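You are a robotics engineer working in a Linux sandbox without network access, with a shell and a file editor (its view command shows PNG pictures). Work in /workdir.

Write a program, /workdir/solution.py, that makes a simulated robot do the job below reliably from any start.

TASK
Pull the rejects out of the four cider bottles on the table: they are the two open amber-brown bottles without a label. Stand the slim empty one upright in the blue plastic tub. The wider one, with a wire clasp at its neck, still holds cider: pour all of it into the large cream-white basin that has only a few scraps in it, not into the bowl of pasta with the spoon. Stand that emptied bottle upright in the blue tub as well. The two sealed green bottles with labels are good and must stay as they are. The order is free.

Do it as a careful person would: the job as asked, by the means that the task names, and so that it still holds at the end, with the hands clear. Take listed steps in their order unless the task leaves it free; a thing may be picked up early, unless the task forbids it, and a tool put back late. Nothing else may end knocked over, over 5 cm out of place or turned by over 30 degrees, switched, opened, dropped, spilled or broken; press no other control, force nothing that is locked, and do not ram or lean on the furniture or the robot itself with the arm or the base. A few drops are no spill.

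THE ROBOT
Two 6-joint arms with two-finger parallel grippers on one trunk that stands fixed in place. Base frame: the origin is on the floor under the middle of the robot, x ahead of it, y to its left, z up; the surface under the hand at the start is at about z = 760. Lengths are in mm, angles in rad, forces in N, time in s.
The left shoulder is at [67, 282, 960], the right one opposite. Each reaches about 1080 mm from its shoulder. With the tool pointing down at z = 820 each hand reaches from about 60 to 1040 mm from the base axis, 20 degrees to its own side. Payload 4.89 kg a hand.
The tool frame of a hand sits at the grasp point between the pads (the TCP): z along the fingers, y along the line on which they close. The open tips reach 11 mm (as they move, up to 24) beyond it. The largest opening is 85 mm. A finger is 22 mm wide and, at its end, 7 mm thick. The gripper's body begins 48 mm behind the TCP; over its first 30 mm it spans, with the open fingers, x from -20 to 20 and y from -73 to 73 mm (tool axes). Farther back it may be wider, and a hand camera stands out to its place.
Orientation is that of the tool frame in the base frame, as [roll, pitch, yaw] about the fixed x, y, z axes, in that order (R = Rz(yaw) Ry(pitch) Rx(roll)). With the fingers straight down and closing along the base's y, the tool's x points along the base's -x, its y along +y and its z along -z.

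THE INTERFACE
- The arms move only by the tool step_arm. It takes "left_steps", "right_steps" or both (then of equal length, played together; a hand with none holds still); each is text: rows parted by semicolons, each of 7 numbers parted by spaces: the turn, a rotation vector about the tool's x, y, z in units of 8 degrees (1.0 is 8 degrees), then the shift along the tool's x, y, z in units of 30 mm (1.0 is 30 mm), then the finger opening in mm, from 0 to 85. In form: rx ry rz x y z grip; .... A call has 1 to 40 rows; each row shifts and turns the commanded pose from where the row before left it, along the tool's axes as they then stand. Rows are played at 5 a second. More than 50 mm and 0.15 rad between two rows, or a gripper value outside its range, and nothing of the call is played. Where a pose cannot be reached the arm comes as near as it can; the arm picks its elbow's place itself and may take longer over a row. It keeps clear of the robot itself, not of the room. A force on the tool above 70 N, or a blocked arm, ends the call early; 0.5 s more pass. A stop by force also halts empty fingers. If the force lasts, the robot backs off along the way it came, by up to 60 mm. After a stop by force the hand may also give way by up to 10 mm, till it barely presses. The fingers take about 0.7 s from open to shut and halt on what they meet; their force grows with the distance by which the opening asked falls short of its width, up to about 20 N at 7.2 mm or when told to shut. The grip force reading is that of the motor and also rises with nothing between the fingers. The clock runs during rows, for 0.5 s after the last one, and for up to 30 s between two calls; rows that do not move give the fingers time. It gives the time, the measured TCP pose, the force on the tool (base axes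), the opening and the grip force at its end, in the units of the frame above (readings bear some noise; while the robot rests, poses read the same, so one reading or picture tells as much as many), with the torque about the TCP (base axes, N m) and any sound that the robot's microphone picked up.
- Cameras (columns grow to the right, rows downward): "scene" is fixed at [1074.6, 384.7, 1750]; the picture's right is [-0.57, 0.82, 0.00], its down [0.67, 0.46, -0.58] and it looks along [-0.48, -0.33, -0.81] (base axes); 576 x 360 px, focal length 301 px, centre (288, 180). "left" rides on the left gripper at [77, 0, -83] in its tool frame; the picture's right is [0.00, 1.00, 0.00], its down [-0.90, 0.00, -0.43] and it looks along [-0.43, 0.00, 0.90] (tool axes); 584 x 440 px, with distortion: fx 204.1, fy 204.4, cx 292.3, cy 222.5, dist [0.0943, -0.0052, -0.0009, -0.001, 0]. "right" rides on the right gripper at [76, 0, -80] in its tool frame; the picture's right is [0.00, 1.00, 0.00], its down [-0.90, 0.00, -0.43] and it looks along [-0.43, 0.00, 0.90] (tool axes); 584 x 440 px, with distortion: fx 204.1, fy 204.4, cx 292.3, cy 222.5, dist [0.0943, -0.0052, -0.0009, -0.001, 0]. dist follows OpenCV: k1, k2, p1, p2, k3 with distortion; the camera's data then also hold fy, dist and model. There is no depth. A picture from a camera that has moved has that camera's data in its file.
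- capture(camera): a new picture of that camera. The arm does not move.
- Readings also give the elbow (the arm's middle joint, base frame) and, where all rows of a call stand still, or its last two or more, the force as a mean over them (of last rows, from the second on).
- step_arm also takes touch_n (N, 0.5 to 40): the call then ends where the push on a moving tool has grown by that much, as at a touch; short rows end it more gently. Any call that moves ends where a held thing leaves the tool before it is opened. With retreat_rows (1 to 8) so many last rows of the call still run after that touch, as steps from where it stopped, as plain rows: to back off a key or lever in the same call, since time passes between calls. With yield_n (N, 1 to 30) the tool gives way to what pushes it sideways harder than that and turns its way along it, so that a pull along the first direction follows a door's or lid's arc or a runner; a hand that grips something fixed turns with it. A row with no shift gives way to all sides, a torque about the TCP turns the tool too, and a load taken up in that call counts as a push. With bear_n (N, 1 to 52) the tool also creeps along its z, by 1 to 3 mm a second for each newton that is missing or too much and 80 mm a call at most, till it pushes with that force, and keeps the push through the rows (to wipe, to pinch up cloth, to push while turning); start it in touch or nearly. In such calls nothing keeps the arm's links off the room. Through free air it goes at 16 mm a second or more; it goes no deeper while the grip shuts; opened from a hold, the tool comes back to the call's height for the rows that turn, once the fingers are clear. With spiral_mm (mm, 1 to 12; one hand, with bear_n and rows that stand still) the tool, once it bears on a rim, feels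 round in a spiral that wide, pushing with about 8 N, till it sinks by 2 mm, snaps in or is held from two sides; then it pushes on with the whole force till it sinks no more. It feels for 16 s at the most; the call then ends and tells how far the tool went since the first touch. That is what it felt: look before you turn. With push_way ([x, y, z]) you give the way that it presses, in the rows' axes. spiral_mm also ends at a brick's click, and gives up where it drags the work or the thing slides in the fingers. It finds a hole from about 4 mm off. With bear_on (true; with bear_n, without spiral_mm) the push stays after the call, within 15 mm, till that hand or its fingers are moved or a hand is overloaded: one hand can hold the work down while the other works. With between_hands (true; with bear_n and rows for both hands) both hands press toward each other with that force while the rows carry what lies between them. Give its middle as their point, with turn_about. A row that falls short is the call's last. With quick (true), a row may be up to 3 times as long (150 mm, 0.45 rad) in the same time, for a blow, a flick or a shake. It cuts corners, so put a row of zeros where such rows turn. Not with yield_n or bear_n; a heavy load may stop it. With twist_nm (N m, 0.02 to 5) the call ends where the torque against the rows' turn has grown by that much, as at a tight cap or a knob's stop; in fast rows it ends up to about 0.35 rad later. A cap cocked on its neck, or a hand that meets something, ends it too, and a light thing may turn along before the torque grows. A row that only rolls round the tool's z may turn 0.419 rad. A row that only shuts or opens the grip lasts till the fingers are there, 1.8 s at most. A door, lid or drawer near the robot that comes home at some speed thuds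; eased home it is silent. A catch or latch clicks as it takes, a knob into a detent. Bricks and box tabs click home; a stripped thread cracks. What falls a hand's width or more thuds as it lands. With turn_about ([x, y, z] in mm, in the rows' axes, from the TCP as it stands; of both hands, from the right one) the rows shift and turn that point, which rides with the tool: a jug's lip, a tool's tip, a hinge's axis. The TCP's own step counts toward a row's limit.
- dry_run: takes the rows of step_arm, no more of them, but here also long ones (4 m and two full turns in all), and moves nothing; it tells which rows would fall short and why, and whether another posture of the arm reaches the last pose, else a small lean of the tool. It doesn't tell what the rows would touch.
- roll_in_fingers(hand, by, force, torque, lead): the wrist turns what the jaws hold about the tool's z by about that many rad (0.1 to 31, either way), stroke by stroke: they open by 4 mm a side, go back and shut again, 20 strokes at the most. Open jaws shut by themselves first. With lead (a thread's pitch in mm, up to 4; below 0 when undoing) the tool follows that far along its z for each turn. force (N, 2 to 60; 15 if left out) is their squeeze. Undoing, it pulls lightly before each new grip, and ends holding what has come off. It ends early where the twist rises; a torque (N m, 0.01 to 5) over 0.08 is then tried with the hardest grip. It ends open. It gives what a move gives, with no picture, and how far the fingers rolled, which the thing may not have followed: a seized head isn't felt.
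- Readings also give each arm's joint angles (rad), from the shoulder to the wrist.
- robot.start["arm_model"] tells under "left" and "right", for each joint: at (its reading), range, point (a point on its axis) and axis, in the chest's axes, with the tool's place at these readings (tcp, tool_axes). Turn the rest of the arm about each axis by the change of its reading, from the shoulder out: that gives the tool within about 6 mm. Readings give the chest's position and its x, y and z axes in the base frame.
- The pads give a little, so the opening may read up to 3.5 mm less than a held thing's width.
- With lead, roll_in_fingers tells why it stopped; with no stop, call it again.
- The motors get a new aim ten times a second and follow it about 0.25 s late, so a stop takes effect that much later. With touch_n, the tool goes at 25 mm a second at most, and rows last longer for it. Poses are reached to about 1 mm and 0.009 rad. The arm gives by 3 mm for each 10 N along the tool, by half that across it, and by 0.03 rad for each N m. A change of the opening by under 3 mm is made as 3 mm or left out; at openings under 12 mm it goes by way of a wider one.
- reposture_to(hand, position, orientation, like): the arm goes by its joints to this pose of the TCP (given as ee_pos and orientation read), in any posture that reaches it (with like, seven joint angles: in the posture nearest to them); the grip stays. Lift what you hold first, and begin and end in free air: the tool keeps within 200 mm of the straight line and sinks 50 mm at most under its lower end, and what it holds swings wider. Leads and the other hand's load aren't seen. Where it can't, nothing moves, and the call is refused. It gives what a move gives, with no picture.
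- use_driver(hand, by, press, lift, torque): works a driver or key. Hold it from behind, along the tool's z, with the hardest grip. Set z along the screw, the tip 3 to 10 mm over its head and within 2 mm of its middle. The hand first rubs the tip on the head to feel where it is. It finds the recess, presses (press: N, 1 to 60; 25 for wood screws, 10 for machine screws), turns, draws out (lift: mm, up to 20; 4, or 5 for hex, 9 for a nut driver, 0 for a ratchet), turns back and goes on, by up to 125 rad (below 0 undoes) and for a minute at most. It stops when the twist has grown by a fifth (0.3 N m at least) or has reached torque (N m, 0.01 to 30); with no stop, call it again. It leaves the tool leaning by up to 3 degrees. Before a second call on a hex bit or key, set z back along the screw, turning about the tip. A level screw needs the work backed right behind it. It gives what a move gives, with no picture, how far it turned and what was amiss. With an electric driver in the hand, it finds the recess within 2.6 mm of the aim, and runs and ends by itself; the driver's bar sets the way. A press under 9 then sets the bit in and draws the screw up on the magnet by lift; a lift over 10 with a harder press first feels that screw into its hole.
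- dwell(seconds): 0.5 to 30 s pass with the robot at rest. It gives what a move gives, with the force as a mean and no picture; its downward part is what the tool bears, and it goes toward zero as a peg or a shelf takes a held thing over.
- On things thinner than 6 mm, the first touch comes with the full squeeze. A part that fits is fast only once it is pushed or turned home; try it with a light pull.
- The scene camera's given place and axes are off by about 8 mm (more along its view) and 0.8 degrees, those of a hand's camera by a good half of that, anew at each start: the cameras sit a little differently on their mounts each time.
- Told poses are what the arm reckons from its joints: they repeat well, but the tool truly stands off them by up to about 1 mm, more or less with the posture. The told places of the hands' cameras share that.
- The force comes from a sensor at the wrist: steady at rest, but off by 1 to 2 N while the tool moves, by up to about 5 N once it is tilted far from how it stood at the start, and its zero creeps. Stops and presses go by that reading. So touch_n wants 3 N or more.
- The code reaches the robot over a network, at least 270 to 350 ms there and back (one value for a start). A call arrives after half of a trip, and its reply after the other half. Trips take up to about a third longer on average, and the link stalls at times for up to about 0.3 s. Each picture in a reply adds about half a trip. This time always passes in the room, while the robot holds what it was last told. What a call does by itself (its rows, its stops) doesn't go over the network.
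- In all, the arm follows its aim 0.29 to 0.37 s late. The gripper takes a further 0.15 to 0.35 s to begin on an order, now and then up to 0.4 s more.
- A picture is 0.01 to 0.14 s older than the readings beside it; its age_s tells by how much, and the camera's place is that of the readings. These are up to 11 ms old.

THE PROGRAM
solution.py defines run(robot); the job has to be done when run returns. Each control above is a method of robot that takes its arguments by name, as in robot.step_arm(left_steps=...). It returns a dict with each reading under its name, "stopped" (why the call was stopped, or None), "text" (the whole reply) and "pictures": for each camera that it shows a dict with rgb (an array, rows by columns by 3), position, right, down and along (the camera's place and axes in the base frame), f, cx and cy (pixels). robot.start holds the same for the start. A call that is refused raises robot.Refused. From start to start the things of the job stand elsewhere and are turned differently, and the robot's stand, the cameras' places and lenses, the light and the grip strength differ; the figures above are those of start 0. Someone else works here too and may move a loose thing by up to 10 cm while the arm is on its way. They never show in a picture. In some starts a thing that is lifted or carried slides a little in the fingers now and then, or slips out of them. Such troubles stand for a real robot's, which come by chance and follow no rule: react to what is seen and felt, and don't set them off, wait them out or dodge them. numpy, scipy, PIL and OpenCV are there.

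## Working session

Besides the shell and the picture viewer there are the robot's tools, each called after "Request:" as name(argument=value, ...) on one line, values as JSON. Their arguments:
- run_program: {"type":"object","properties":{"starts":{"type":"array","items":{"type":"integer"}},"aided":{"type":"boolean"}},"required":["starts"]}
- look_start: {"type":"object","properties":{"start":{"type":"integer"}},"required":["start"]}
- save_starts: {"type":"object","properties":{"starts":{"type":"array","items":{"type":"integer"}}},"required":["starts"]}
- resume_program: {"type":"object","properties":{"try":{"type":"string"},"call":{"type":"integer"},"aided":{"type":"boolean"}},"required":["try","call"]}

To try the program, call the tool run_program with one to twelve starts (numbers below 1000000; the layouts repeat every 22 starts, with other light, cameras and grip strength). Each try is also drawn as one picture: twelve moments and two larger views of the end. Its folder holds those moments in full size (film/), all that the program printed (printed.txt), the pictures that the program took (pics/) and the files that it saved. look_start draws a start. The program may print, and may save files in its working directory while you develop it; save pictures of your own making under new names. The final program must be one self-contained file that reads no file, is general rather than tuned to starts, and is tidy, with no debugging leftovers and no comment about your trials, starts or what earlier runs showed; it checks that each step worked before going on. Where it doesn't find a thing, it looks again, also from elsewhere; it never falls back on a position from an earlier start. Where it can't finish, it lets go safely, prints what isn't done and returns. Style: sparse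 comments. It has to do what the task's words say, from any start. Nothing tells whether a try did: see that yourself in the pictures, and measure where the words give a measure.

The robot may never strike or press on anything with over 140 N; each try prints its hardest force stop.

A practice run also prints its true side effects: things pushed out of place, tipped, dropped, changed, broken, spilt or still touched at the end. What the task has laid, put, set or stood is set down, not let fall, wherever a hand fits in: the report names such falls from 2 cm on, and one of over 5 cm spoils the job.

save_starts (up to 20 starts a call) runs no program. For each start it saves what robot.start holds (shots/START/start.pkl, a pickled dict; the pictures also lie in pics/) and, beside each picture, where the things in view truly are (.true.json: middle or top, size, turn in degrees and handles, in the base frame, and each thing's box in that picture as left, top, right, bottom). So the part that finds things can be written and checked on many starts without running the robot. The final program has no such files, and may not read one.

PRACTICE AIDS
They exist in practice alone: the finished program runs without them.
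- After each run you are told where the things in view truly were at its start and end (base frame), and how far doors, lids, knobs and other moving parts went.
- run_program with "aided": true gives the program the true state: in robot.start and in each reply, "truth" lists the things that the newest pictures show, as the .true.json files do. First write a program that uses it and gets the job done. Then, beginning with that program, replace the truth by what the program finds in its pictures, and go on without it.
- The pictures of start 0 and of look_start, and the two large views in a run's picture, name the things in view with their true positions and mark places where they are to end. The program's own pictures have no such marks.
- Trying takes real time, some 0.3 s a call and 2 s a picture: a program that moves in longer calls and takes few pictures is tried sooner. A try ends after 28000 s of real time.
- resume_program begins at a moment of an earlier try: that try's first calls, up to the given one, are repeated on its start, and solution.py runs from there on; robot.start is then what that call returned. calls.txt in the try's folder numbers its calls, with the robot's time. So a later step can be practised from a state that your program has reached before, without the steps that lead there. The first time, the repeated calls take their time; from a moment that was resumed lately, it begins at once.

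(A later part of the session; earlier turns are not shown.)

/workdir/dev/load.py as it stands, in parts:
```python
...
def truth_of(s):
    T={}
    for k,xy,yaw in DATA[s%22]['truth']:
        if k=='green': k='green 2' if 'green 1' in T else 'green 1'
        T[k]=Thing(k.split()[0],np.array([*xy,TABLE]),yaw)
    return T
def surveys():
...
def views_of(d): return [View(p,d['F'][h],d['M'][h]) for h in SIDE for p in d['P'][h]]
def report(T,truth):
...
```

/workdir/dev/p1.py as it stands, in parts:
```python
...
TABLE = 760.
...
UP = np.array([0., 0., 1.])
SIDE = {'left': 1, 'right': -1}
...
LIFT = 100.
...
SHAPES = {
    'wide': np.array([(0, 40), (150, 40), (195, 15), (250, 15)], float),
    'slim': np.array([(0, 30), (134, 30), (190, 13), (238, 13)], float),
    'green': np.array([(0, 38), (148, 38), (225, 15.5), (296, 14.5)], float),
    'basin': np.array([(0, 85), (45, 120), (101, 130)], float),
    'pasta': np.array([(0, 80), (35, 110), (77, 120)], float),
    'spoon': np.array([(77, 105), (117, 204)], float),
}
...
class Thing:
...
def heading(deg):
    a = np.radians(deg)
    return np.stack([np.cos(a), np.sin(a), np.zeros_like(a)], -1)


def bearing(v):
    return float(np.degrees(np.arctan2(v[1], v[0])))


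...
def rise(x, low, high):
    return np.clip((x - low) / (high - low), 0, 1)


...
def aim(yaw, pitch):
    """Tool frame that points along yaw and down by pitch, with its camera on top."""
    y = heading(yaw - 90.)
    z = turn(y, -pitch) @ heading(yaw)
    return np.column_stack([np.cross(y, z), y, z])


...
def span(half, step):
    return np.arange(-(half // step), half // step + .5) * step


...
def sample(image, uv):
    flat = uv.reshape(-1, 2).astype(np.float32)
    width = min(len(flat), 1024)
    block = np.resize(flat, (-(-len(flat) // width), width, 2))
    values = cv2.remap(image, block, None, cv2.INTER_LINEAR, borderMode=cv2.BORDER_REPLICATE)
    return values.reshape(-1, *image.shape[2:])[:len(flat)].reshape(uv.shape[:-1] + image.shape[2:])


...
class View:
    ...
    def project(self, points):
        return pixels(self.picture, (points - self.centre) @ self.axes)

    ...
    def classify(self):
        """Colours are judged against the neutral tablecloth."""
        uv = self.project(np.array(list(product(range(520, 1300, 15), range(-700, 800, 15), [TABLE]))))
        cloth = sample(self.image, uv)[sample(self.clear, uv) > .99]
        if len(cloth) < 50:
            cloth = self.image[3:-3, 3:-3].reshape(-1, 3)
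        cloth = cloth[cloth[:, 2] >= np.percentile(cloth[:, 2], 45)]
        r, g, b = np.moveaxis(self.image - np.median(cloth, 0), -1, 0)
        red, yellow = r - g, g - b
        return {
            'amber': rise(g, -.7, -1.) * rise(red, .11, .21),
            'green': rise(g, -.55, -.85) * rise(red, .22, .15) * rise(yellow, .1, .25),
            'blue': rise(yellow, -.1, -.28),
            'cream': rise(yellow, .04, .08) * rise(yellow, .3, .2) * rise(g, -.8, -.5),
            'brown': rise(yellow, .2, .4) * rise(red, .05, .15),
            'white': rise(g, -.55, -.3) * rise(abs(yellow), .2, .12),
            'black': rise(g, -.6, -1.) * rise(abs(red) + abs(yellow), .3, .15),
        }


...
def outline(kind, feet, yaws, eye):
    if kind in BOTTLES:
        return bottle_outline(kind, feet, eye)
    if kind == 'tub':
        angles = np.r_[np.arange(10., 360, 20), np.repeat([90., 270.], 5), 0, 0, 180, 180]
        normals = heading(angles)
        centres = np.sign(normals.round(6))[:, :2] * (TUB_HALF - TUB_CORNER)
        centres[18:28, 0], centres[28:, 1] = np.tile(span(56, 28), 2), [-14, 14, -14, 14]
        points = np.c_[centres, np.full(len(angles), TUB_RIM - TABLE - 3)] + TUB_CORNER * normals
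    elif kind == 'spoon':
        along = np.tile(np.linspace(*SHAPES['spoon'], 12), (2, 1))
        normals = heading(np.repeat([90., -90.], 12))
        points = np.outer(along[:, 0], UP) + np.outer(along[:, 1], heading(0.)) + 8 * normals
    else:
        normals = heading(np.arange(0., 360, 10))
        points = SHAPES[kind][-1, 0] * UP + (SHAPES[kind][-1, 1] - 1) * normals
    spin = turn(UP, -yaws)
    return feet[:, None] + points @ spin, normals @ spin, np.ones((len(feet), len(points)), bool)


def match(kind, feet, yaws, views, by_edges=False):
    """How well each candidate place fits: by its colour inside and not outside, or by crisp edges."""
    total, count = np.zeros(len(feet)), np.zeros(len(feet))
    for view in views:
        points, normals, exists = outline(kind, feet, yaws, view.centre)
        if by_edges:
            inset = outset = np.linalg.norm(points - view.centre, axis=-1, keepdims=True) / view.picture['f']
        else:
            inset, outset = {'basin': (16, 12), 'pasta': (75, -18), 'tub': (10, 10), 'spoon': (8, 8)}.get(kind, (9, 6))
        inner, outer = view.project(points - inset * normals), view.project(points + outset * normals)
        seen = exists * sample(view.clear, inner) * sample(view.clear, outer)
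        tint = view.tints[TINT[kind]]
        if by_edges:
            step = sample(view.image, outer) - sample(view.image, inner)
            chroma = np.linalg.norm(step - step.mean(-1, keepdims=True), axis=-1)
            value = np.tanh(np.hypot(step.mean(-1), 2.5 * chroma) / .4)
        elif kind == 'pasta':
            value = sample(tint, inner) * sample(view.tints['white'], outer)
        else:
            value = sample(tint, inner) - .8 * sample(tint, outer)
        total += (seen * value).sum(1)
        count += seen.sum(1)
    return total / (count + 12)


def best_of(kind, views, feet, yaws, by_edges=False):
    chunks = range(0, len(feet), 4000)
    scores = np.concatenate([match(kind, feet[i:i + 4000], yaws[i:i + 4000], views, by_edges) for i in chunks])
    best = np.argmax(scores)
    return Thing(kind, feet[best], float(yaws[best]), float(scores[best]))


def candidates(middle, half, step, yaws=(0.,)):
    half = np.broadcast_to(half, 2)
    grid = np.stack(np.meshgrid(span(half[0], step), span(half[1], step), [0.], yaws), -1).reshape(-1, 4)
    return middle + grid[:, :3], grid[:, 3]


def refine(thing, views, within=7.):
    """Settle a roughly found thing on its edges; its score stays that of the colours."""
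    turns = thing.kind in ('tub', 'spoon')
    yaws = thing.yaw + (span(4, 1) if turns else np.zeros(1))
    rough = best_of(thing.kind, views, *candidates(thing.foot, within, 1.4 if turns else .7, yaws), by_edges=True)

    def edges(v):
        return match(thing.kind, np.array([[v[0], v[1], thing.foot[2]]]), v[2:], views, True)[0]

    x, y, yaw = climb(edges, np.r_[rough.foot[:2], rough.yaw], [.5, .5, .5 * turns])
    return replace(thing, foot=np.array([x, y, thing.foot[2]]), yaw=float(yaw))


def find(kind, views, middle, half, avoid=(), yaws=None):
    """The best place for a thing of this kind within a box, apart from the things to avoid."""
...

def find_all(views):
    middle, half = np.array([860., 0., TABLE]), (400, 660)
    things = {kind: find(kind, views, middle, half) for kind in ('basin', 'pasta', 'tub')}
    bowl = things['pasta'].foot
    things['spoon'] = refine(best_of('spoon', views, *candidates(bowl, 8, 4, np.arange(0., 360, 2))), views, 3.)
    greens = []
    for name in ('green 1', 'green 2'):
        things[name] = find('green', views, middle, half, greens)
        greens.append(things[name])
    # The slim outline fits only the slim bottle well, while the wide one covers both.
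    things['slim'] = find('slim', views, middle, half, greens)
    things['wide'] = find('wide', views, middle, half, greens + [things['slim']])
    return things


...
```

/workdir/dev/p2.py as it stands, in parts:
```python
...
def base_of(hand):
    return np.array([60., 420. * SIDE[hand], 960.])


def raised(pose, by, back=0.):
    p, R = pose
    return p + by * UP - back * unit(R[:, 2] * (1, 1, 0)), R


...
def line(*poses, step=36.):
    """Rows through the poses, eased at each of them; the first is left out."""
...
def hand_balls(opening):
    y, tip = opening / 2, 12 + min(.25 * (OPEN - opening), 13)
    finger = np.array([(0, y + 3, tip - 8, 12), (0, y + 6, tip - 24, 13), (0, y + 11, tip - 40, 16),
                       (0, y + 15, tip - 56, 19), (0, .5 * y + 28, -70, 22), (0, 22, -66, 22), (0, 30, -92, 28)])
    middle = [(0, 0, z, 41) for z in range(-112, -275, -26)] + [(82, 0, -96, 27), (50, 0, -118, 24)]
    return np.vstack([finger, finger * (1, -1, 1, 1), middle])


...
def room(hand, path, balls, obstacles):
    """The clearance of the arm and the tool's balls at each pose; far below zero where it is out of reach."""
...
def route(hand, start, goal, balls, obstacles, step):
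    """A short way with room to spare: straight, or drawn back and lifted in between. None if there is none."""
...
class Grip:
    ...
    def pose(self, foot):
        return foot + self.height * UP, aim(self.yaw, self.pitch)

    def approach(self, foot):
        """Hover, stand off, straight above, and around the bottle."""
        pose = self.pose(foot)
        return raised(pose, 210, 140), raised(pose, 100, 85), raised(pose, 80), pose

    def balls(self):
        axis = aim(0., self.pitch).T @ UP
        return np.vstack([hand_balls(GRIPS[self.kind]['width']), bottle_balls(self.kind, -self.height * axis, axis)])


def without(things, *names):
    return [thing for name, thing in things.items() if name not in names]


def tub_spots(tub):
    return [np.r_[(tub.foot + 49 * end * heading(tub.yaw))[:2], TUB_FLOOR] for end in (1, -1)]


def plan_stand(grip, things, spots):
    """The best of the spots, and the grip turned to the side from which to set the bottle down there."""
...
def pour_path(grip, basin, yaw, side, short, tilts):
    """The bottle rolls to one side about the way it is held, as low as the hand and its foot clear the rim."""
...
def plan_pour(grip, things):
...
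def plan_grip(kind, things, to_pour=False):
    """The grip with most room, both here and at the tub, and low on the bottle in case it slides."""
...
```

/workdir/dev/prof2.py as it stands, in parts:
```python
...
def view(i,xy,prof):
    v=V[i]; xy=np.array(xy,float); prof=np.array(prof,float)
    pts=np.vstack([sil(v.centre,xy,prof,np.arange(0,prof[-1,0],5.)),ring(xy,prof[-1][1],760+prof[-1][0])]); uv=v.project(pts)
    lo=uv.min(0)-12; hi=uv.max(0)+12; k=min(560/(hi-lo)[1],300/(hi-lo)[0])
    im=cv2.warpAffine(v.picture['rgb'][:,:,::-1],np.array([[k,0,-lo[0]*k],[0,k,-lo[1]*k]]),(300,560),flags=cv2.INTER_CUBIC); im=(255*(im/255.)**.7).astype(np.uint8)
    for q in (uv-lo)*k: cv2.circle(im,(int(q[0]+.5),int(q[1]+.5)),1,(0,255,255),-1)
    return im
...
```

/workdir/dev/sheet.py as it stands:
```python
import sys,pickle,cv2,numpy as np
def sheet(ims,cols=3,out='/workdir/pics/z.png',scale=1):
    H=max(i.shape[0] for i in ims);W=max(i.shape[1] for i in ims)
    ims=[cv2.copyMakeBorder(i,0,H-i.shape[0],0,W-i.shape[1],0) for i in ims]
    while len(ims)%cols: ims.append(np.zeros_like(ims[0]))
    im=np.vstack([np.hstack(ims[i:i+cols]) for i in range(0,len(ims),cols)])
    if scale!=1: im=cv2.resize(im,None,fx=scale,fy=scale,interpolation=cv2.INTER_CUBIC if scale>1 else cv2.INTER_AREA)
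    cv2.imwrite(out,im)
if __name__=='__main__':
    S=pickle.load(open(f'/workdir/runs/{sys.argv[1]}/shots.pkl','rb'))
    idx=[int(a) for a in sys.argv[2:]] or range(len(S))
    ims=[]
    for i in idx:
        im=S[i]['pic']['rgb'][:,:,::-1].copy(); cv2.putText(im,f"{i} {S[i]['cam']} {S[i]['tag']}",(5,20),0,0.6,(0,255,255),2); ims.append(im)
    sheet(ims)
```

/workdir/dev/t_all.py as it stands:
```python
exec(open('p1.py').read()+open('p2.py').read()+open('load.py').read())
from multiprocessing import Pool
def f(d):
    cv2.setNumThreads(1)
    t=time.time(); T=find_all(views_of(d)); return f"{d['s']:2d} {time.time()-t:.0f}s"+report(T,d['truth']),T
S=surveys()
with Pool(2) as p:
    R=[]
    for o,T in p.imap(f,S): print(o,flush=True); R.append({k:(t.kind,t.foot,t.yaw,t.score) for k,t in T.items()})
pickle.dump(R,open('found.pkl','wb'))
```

```bash
kill -- -$(cat /tmp/bash_jobs.1000/cfe3b98187b4/pid); cd /workdir/dev; sed -i '1a cv2.setNumThreads(0)' load.py; sed -i '/cv2.setNumThreads(1)/d' t_all.py; OMP_NUM_THREADS=1 OPENBLAS_NUM_THREADS=1 timeout 500 python3 t_all.py
```

```text
22 20s ba(+0,+1 0.70) pa[858,458 0.50] tu(-0,-1,-0° 0.87) sp[854,468,290° 0.22] gr(+4,-2 0.46) gr(+2,-2 0.41) sl(+5,-2 0.60) wi(+4,-1 0.51)
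23 16s ba(-1,+1 0.69) pa[845,411 0.52] tu(-1,+0,-1° 0.87) sp[835,424,294° 0.25] gr(-1,-1 0.49) gr(-3,+0 0.42) sl(-1,-0 0.71) wi(-3,-3 0.47)
24 15s ba(+2,+3 0.62) pa[927,503 0.58] tu(+1,-1,-1° 0.85) sp[922,506,275° 0.26] gr(-1,-2 0.44) gr(-2,+1 0.39) sl(+1,-1 0.75) wi(+2,-2 0.57)
25 17s ba(-2,-0 0.69) pa[863,403 0.53] tu(+0,-1,-0° 0.88) sp[851,416,289° 0.18] gr(-2,-2 0.51) gr(-3,+0 0.45) sl(-1,-1 0.71) wi(+0,-2 0.59)
26 17s ba(-4,+2 0.79) pa[862,423 0.57] tu(-3,+1,+0° 0.84) sp[863,429,289° 0.15] gr(-2,+0 0.45) gr(-4,+2 0.38) sl(-1,-0 0.72) wi(+1,-1 0.50)
27 18s ba(-2,-1 0.66) pa[859,404 0.47] tu(+0,+1,-0° 0.86) sp[848,413,292° 0.29] gr(+4,-0 0.46) gr(+2,+3 0.39) sl(+2,+1 0.69) wi(+1,-1 0.49)
 6 18s ba(-4,+2 0.67) pa[862,356 0.55] tu(-3,-1,-2° 0.86) sp[859,364,286° 0.27] gr(-5,-1 0.48) gr(-5,+1 0.42) sl(-4,+0 0.70) wi(-3,-3 0.62)
29 19s ba(-4,+1 0.74) pa[869,499 0.53] tu(-1,+1,+0° 0.88) sp[862,507,271° 0.32] gr(-0,-0 0.44) gr(-2,+1 0.38) sl(-2,-0 0.69) wi(+0,-1 0.48)
 8 16s ba(+4,+3 0.76) pa[849,434 0.58] tu(+3,+0,-0° 0.86) sp[844,425,284° 0.18] gr(-1,-2 0.46) gr(+1,-4 0.40) sl(+1,-4 0.67) wi(+3,-4 0.50)
 9 19s ba(-3,+0 0.74) pa[838,412 0.57] tu(-3,+0,-0° 0.88) sp[832,424,291° 0.34] gr(-2,-0 0.50) gr(-1,+1 0.42) sl(-3,-2 0.70) wi(-4,-4 0.59)
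32 17s ba(+2,+4 0.74) pa[843,418 0.56] tu(-1,-1,+1° 0.85) sp[848,429,286° 0.28] gr(+2,+2 0.48) gr(-3,-0 0.46) sl(+4,+3 0.65) wi(-2,+0 0.48)
33 17s ba(-1,+6 0.68) pa[926,458 0.59] tu(-2,+0,+0° 0.84) sp[867,482,284° 0.33] gr(-7,-0 0.48) gr(-2,+4 0.40) sl(-2,+3 0.74) wi(-5,-1 0.62)
12 17s ba(-3,+2 0.76) pa[918,325 0.54] tu(-2,+2,-1° 0.87) sp[909,335,287° 0.10] gr(-1,-0 0.46) gr(-3,+2 0.41) sl(-1,+0 0.73) wi(-2,-2 0.60)
35 16s ba(-3,+3 0.68) pa[922,452 0.54] tu(-2,+1,-0° 0.88) sp[860,487,283° 0.28] gr(-3,-2 0.45) gr(-5,+0 0.40) sl(-2,-1 0.71) wi(-4,-1 0.43)
36 18s ba(-1,+1 0.72) pa[864,356 0.58] tu(+1,+0,-0° 0.88) sp[855,362,285° 0.28] gr(+2,+0 0.47) gr(+2,+4 0.42) sl(+3,+2 0.71) wi(+3,+4 0.43)
37 15s ba(+3,-0 0.60) pa[877,503 0.53] tu(+1,-0,-1° 0.81) sp[844,504,280° 0.31] gr(+7,-5 0.41) gr(+9,-3 0.40) sl(+8,-2 0.63) wi(+10,-2 0.46)
38 16s ba(-6,+1 0.65) pa[837,370 0.51] tu(-4,-0,+0° 0.86) sp[848,380,282° 0.55] gr(-1,-0 0.48) gr(-2,+4 0.43) sl(-1,+0 0.71) wi(+0,+2 0.40)
39 14s ba(-2,+2 0.67) pa[853,408 0.55] tu(-0,+1,+0° 0.86) sp[860,411,275° 0.18] gr(-3,+2 0.48) gr(-2,+1 0.40) sl(-1,+1 0.66) wi(-1,+0 0.64)
18 13s ba(-3,+2 0.71) pa[880,399 0.53] tu(-3,-1,-1° 0.87) sp[869,395,272° 0.30] gr(-2,-1 0.42) gr(-3,-0 0.36) sl(-3,-1 0.64) wi(-3,-3 0.52)
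19 14s ba(-1,+2 0.57) pa[923,454 0.54] tu(-1,+1,+1° 0.89) sp[880,472,282° 0.45] gr(-0,+1 0.52) gr(+1,+2 0.39) sl(+0,+1 0.77) wi(+0,+1 0.63)
20 15s ba(+0,+1 0.71) pa[895,392 0.52] tu(+1,-1,+0° 0.88) sp[889,407,293° 0.18] gr(+3,+1 0.41) gr(+2,-1 0.42) sl(+4,-2 0.73) wi(+5,-0 0.49)
21 15s ba(-3,+1 0.69) pa[914,492 0.54] tu(+0,-1,-0° 0.87) sp[882,513,286° 0.39] gr(-1,-1 0.53) gr(-0,+1 0.44) sl(+0,+0 0.78) wi(+1,-3 0.52)
```

```bash
cd /workdir/dev; cat > t_pasta.py <<'E'
exec(open('p1.py').read()+open('p2.py').read()+open('load.py').read())
from sheet import sheet
S={d['s']:d for d in surveys()}
ims=[]
for s,b in ((29,(870,502)),(33,(920,452)),(8,(870,452))):
    d=S[s]; V=views_of(d); b=np.array([*b,TABLE])
    for v in V[:3]+[V[4]]:
        im=cv2.resize(v.picture['rgb'][:,:,::-1],None,fx=3,fy=3,interpolation=cv2.INTER_CUBIC)
        for h,r,c in ((77,120,(0,0,255)),(40,78,(0,255,0))):
            for u in v.project(b+h*UP+r*heading(np.arange(0.,360,8))): cv2.circle(im,tuple(((u+.5)*3).astype(int)),1,c,-1)
        for h,r in np.linspace(*SHAPES['spoon'],5):
            u=v.project(b+h*UP+r*heading(273.)); cv2.circle(im,tuple(((u+.5)*3).astype(int)),2,(255,255,0),-1)
        c=((v.project(b+(0,-40,60))+.5)*3).astype(int).clip((240,200),(584*3-240,440*3-200))
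        ims.append(im[c[1]-200:c[1]+200,c[0]-240:c[0]+240])
sheet(ims,4)
E
python3 t_pasta.py
```

```text
(no output)
```

View /workdir/pics/z.png

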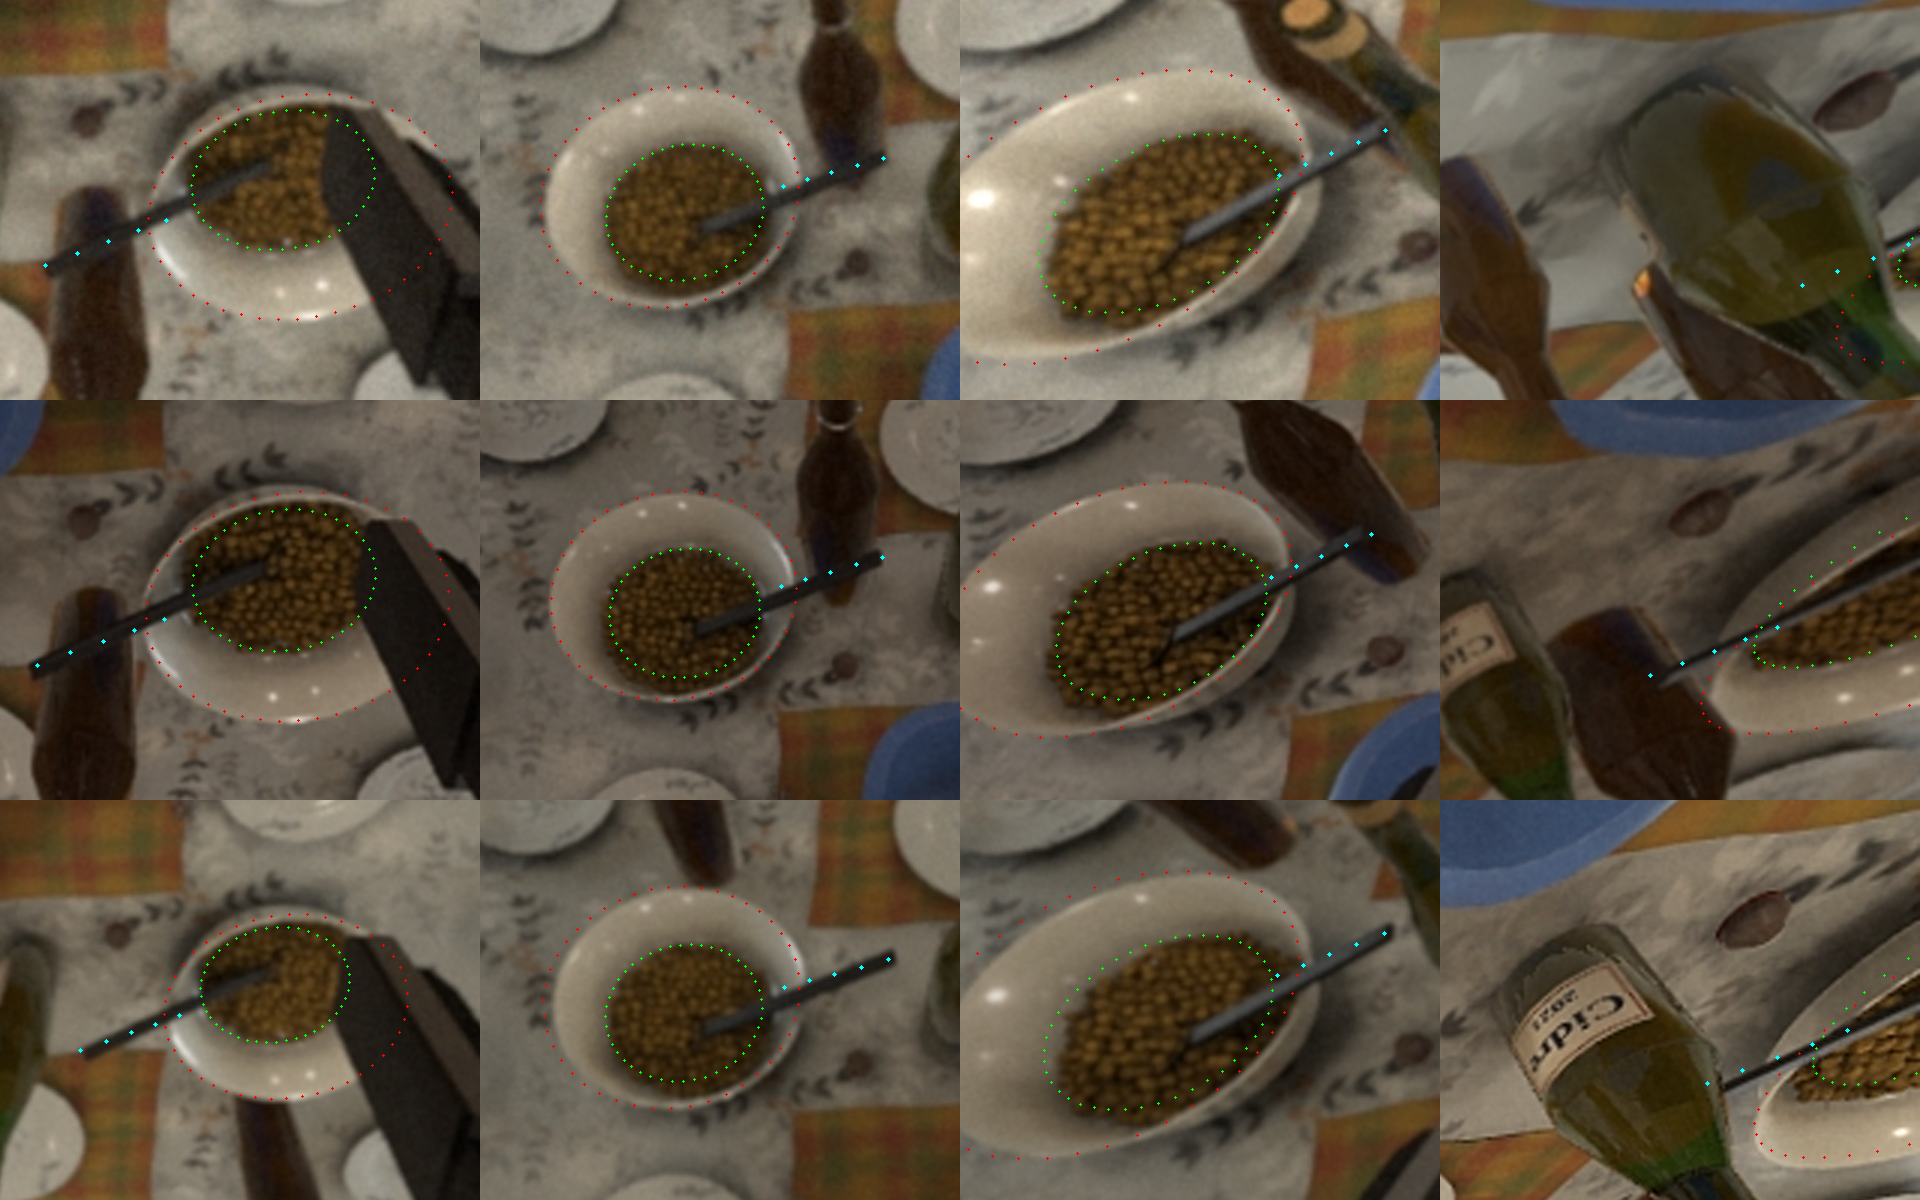

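```bash
cd /workdir/dev; python3 - <<'E'
s=open('p1.py').read()
s=s.replace("""        normals = heading(np.arange(0., 360, 10))
        points = SHAPES[kind][-1, 0] * UP + (SHAPES[kind][-1, 1] - 1) * normals
""","""        height, radius = SHAPES[kind][0 if kind == 'pasta' else -1]
        normals = heading(np.arange(0., 360, 10))
        points = height * UP + (radius - 1) * normals
""")
s=s.replace("'basin': np.array([(0, 85), (45, 120), (101, 130)], float),","'basin': np.array([(101, 130)], float),")
s=s.replace("'pasta': np.array([(0, 80), (35, 110), (77, 120)], float),","'pasta': np.array([(34, 85), (77, 120)], float),")
s=s.replace("'spoon': np.array([(77, 105), (117, 204)], float),","'spoon': np.array([(53, 50), (116, 204)], float),")
s=s.replace("'pasta': (75, -18)","'pasta': (12, 12)")
s=s.replace("""        elif kind == 'pasta':
            value = sample(tint, inner) * sample(view.tints['white'], outer)
""","")
s=s.replace("""            'white': rise(g, -.55, -.3) * rise(abs(yellow), .2, .12),
""","")
s=s.replace("'black': rise(g, -.6, -1.) * rise(abs(red) + abs(yellow), .3, .15),","'black': rise(g, -.3, -.6) * rise(abs(red) + abs(yellow), .3, .18),")
s=s.replace("candidates(bowl, 8, 4, np.arange(0., 360, 2))","candidates(bowl, 4, 4, np.arange(0., 360, 1.5))")
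open('p1.py','w').write(s)
E
cat > t_pasta2.py <<'E'
exec(open('p1.py').read()+open('p2.py').read()+open('load.py').read())
for d in surveys():
    V=views_of(d)
    p=find('pasta',V,np.array([860,0,TABLE]),(400,660))
    q=find('pasta',V,np.array([860,-400,TABLE]),(400,400))
    sp=refine(best_of('spoon', V, *candidates(p.foot, 4, 4, np.arange(0., 360, 1.5))), V, 3.)
    sq=best_of('spoon', V, *candidates(p.foot, 4, 4, np.arange(-70., 250, 1.5)))
    print(d['s'],report(dict(pasta=p,other=q,spoon=sp,s2=sq),{}),(sp.foot+204*heading(sp.yaw)).round())
E
timeout 550 python3 t_pasta2.py
```

```text
22  pa[874,502 0.56] ot[1063,-27 0.25] sp[848,502,280° 0.29] s2[874,506 0.14] [884. 301. 760.]
23  pa[870,451 0.59] ot[1008,-633 0.25] sp[844,452,281° 0.38] s2[870,455 0.16] [883. 251. 760.]
24  pa[923,505 0.56] ot[1111,-5 0.24] sp[920,510,276° 0.20] s2[923,505 0.10] [941. 307. 760.]
25  pa[870,453 0.62] ot[1048,-71 0.28] sp[835,456,285° 0.32] s2[866,457 0.15] [886. 258. 760.]
26  pa[867,502 0.61] ot[1217,-3 0.24] sp[844,502,281° 0.35] s2[871,498 0.12] [883. 301. 760.]
27  pa[871,457 0.53] ot[1051,-70 0.25] sp[864,457,271° 0.30] s2[867,457 0.10] [869. 253. 760.]
6  pa[868,402 0.58] ot[560,-58 0.27] sp[845,400,281° 0.38] s2[872,398 0.12] [883. 199. 760.]
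29  pa[867,500 0.58] ot[1008,-586 0.24] sp[836,509,283° 0.36] s2[867,496 0.11] [882. 310. 760.]
8  pa[865,443 0.54] ot[1048,-55 0.25] sp[822,470,285° 0.28] s2[869,443 0.11] [874. 273. 760.]
9  pa[871,454 0.63] ot[1148,-47 0.23] sp[847,448,280° 0.34] s2[875,450 0.13] [883. 247. 760.]
32  pa[874,460 0.63] ot[566,-28 0.27] sp[867,456,272° 0.29] s2[878,456 0.12] [872. 252. 760.]
33  pa[919,456 0.62] ot[729,-3 0.33] sp[907,456,277° 0.34] s2[923,460 0.10] [933. 254. 760.]
12  pa[919,402 0.56] ot[1097,-120 0.27] sp[892,404,281° 0.40] s2[923,406 0.11] [932. 204. 760.]
35  pa[916,452 0.56] ot[1082,-67 0.27] sp[883,465,281° 0.38] s2[920,448 0.13] [922. 264. 760.]
36  pa[870,404 0.64] ot[1047,-112 0.29] sp[838,416,281° 0.46] s2[874,408 0.13] [876. 215. 760.]
37  pa[868,506 0.59] ot[1092,-629 0.24] sp[844,505,280° 0.30] s2[872,510 0.12] [880. 304. 760.]
38  pa[870,403 0.57] ot[1027,-83 0.27] sp[862,401,275° 0.27] s2[874,399 0.14] [881. 198. 760.]
39  pa[868,454 0.59] ot[461,-46 0.24] sp[840,452,283° 0.36] s2[872,454 0.14] [885. 253. 760.]
18  pa[866,404 0.55] ot[468,3 0.25] sp[837,414,281° 0.35] s2[870,404 0.17] [877. 214. 760.]
19  pa[917,456 0.53] ot[1095,3 0.26] sp[893,456,281° 0.38] s2[921,452 0.17] [932. 255. 760.]
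20  pa[923,451 0.55] ot[1097,-58 0.24] sp[919,451,275° 0.33] s2[927,455 0.20] [937. 248. 760.]
21  pa[926,507 0.50] ot[1104,-20 0.24] sp[908,502,278° 0.29] s2[930,503 0.13] [937. 300. 760.]
```

```bash
cd /workdir/dev; python3 - <<'E'
s=open('p1.py').read()
s=s.replace("""def find_all(views):""","""def find_spoon(bowl, views):
    yaws, aside = np.array(list(product(np.arange(0., 360, 1), span(20, 2.5)))).T
    return best_of('spoon', views, bowl.foot + aside[:, None] * heading(yaws + 90), yaws)


def find_all(views):""")
s=s.replace("""    bowl = things['pasta'].foot
    things['spoon'] = refine(best_of('spoon', views, *candidates(bowl, 4, 4, np.arange(0., 360, 1.5))), views, 3.)
""","""    things['spoon'] = find_spoon(things['pasta'], views)
""")
s=s.replace("turns = thing.kind in ('tub', 'spoon')","turns = thing.kind == 'tub'")
open('p1.py','w').write(s)
E
cat > t_pasta2.py <<'E'
exec(open('p1.py').read()+open('p2.py').read()+open('load.py').read())
for d in surveys():
    V=views_of(d)
    p=find('pasta',V,np.array([860,450,TABLE]),(100,100))
    sp=find_spoon(p,V)
    b=((p.foot-(870,502,0))/50).round()*50
    print(d['s'],report(dict(pasta=p,spoon=sp),{}),(sp.foot+204*heading(sp.yaw)-b).round())
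E
timeout 550 python3 t_pasta2.py
```

```text
22  pa[874,502 0.56] sp[854,499,278° 0.46] [883. 297.  10.]
23  pa[870,451 0.59] sp[853,449,278° 0.53] [881. 297.  10.]
24  pa[923,505 0.56] sp[903,502,279° 0.39] [885. 301.  10.]
25  pa[870,453 0.62] sp[851,450,278° 0.50] [879. 298.  10.]
26  pa[867,502 0.61] sp[847,499,280° 0.54] [883. 298.  10.]
27  pa[871,457 0.53] sp[851,454,278° 0.38] [879. 302.  10.]
6  pa[868,402 0.58] sp[848,398,279° 0.60] [880. 297.  10.]
29  pa[867,500 0.58] sp[848,496,280° 0.46] [883. 295.  10.]
8  pa[865,443 0.54] sp[845,439,283° 0.32] [891. 290.  10.]
9  pa[871,454 0.63] sp[851,451,278° 0.52] [880. 299.  10.]
32  pa[874,460 0.63] sp[854,457,278° 0.39] [882. 305.  10.]
33  pa[919,456 0.62] sp[899,453,279° 0.49] [881. 302.  10.]
12  pa[919,402 0.56] sp[899,398,281° 0.57] [888. 298.  10.]
35  pa[916,452 0.56] sp[896,449,279° 0.52] [878. 297.  10.]
36  pa[870,404 0.64] sp[850,401,280° 0.67] [885. 300.  10.]
37  pa[868,506 0.59] sp[848,502,280° 0.47] [884. 302.  10.]
38  pa[870,403 0.57] sp[851,401,277° 0.46] [875. 298.  10.]
39  pa[868,454 0.59] sp[848,451,279° 0.51] [880. 299.  10.]
18  pa[866,404 0.55] sp[846,401,278° 0.46] [874. 299.  10.]
19  pa[917,456 0.53] sp[898,452,280° 0.55] [883. 302.  10.]
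20  pa[923,451 0.55] sp[903,448,279° 0.49] [885. 297.  10.]
21  pa[926,507 0.50] sp[906,505,276° 0.37] [877. 302.  10.]
```

```bash
cd /workdir/dev; sed -i 's/np.arange(0., 360, 1), span(20, 2.5)/np.arange(0., 360, 1), span(36, 3)/' p1.py; cat > t_plan.py <<'E'
exec(open('p1.py').read()+open('p2.py').read()+open('load.py').read())
from multiprocessing import Pool
OFF={0:(0,0),1:(0,-50),2:(50,0),3:(0,-50),4:(0,0),5:(0,-50),6:(0,-100),7:(0,0),8:(0,-50),9:(0,-50),10:(0,-50),11:(50,-50),12:(50,-100),13:(50,-50),14:(0,-100),15:(0,0),16:(0,-100),17:(0,-50),18:(0,-100),19:(50,-50),20:(50,-50),21:(50,0)}
def layout(s):
    T=truth_of(s); o=np.array([*OFF[s],0.])
    T['pasta']=Thing('pasta',np.array([870,502,TABLE])+o); T['spoon']=Thing('spoon',np.array([848,499,TABLE])+o,279.)
    return T
def g2s(g,foot): return f"{g.hand[0]} off{g.yaw-bearing(foot-base_of(g.hand)):+.0f} p{g.pitch:.0f} h{g.height:.0f}"
def rr(g,a,b,balls,obs):
    r=route(g.hand,a,b,balls,obs,30)
    return 'NOROUTE' if r is None else f"[{len(r)}:{room(g.hand,r,balls,obs).min():.0f}]"
def f(s):
    T=layout(s); t=time.time(); o=f'{s:2d}'
    for kind in ('wide','slim'):
        sc,g=plan_grip(kind,T,kind=='wide')
        if g is None: return o+' NOGRIP'
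        foot=T[kind].foot; ap=g.approach(foot)
        o+=f" | {g2s(g,foot)} s{sc:.0f} gap{room(g.hand,line(*ap),hand_balls(g.opening),without(T,kind)).min():.0f}"
        at=(np.array([560.,280*SIDE[g.hand],1250]),aim(0.,45.))
        o+=rr(g,at,ap[0],hand_balls(g.opening),without(T))
        at=raised(ap[-1],LIFT)
        if kind=='wide':
            ps,way=plan_pour(g,T); o+=f" pour{ps:.0f} off{way[0]-bearing(T['basin'].foot-base_of(g.hand)):+.0f},{way[1]},{way[2]}"
            p0=pour_path(g,T['basin'],*way,[0])[0]
            o+=rr(g,at,p0,g.balls(),without(T,kind)); at=p0
            spots=tub_spots(T['tub'])
            alt=[]
            for sp in spots:
                alt.append(min(plan_stand(g,T,[sp])[0],plan_grip('slim',{**T,'wide':Thing('wide',sp)})[0]+7))
            o+=f" alt{np.round(alt)}"; spots=[spots[np.argmax(alt)]]
        else: spots=tub_spots(T['tub'])
        ss,g2,spot=plan_stand(g,T,spots); o+=f" stand{ss:.0f} {g2s(g2,spot)}"
        o+=rr(g,at,raised(g2.pose(spot),140),g.balls(),without(T,kind))
        T[kind]=Thing(kind,spot)
    return o+f" {time.time()-t:.0f}s"
if __name__=='__main__':
  with Pool(2) as p:
    for o in p.imap(f,range(22)): print(o,flush=True)
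E
OMP_NUM_THREADS=1 OPENBLAS_NUM_THREADS=1 timeout 550 python3 t_plan.py
```

```text
 0 | l off+6 p20 h146 s16 gap25[12:92] pour25 off+0,1,0[42:21] alt[25. 25.] stand25 l off+0 p20 h146[22:31] | l off+30 p10 h205 s23 gap25[13:128] stand24 l off+16 p10 h205[17:20] 7s
 1 | l off+12 p20 h146 s16 gap25[12:95] pour25 off+0,1,0[41:21] alt[25. 25.] stand25 l off+0 p20 h146[18:33] | l off-6 p0 h205 s25 gap26[13:109] stand25 l off+0 p0 h205[36:28] 7s
 2 | l off+6 p20 h146 s16 gap25[14:128] pour25 off+0,1,0[43:21] alt[25. 25.] stand25 l off+0 p20 h146[22:31] | r off+0 p0 h205 s25 gap45[13:186] stand25 r off+0 p0 h205[13:28] 7s
 3 | l off+12 p20 h146 s16 gap25[12:109] pour25 off+0,1,0[41:24] alt[25. 25.] stand25 l off+0 p20 h146[20:32] | r off+0 p0 h205 s25 gap46[11:178] stand25 r off+0 p0 h205[13:28] 7s
 4 | l off-36 p20 h152 s14 gap26[14:138] pour25 off+0,1,0[41:21] alt[25. 25.] stand25 l off+0 p20 h152[20:32] | r off+0 p10 h205 s24 gap76[15:179] stand20 r off+48 p10 h205[15:28] 5s
 5 | l off-6 p20 h152 s14 gap25[12:110] pour25 off+0,1,0[43:21] alt[25. 25.] stand25 l off+0 p20 h152[22:31] | r off+0 p0 h205 s25 gap34[11:170] stand25 r off+0 p0 h205[15:28] 6s
 6 | l off+12 p20 h146 s16 gap25[12:134] pour25 off+0,1,0[40:24] alt[25. 25.] stand25 l off+0 p20 h146[20:32] | r off+0 p0 h205 s25 gap55[10:203] stand25 r off+0 p0 h205[22:28] 7s
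 7 | l off-6 p20 h152 s15 gap26[12:98] pour25 off+0,1,0[40:21] alt[25. 25.] stand25 l off+0 p20 h152[20:32] | r off+0 p0 h205 s25 gap68[15:167] stand25 r off+0 p0 h205[14:28] 6s
 8 | l off+0 p5 h134 s20 gap26[19:128] pour25 off+0,1,0[48:24] alt[17. 17.] stand17 l off+0 p5 h134[16:34] | l off+0 p0 h205 s25 gap43[13:134] stand25 l off+0 p0 h205[11:28] 5s
 9 | l off+12 p20 h146 s16 gap25[12:134] pour25 off+0,1,0[40:24] alt[21. 19.] stand25 l off+0 p20 h146[20:32] | l off+30 p10 h205 s14 gap16[15:138] stand23 l off+40 p10 h205[12:23] 6s
10 | l off+0 p10 h128 s23 gap29[18:125] pour25 off+0,1,0[44:24] alt[20. 20.] stand20 l off+0 p10 h128[22:31] | r off+0 p10 h205 s24 gap51[12:155] stand22 r off+48 p10 h205[14:28] 5s
11 | l off+6 p20 h146 s16 gap24[13:127] pour25 off+0,1,0[43:23] alt[25. 25.] stand25 l off+0 p20 h146[22:31] | r off+0 p0 h205 s25 gap44[16:153] stand25 r off+0 p0 h205[25:27] 6s
12 | l off+12 p20 h146 s16 gap25[14:126] pour20 off+0,1,50[45:23] alt[25. 22.] stand25 l off+0 p20 h146[18:31] | r off+6 p0 h205 s25 gap31[12:121] stand25 r off+0 p0 h205[34:28] 5s
13 | l off+0 p0 h146 s18 gap28[19:135] pour25 off+0,1,0[46:24] alt[19. 19.] stand19 l off+0 p0 h146[16:34] | r off+0 p0 h205 s25 gap29[12:128] stand23 r off-40 p0 h205[28:28] 5s
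14 | l off+0 p15 h122 s24 gap33[17:122] pour25 off+0,1,0[50:24] alt[23. 23.] stand23 l off+0 p15 h122[22:31] | r off+0 p0 h205 s25 gap54[11:169] stand25 r off+0 p0 h205[14:28] 5s
15 | l off+6 p20 h146 s16 gap25[12:122] pour25 off+0,1,0[39:21] alt[25. 25.] stand25 l off+0 p20 h146[20:32] | r off+0 p0 h205 s25 gap51[12:184] stand25 r off+0 p0 h205[13:28] 6s
16 | l off+0 p10 h128 s23 gap29[17:125] pour25 off-9,1,0[48:24] alt[20. 20.] stand20 l off+0 p10 h128[20:32] | r off+0 p0 h205 s23 gap50[12:156] stand16 r off+40 p0 h205[12:28] 5s
17 | l off+12 p20 h146 s16 gap25[12:134] pour25 off+0,1,0[42:24] alt[25. 24.] stand25 l off+0 p20 h146[22:31] | r off-30 p10 h205 s23 gap26[14:123] stand25 r off+0 p10 h205[19:28] 5s
18 | l off+0 p20 h152 s15 gap26[12:124] pour25 off+0,1,0[38:21] alt[25. 25.] stand25 l off+0 p20 h152[16:34] | r off+0 p0 h205 s25 gap37[12:121] stand23 r off-40 p0 h205[15:18] 5s
19 | l off+6 p20 h146 s16 gap24[13:127] pour22 off+0,1,25[47:23] alt[25. 25.] stand25 l off+0 p20 h146[24:30] | r off+0 p0 h205 s25 gap32[13:169] stand25 r off+0 p0 h205[13:28] 5s
20 | l off-18 p20 h152 s14 gap25[14:138] pour25 off+0,1,0[39:21] alt[25. 25.] stand25 l off+0 p20 h152[20:32] | r off-6 p0 h205 s25 gap29[15:135] stand25 r off+0 p0 h205[15:28] 5s
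21 | l off+6 p20 h146 s16 gap25[14:108] pour25 off+0,1,0[41:21] alt[25. 22.] stand25 l off+0 p20 h146[18:33] | r off+0 p0 h205 s25 gap25[15:134] stand25 r off+0 p0 h205[24:28] 5s
```

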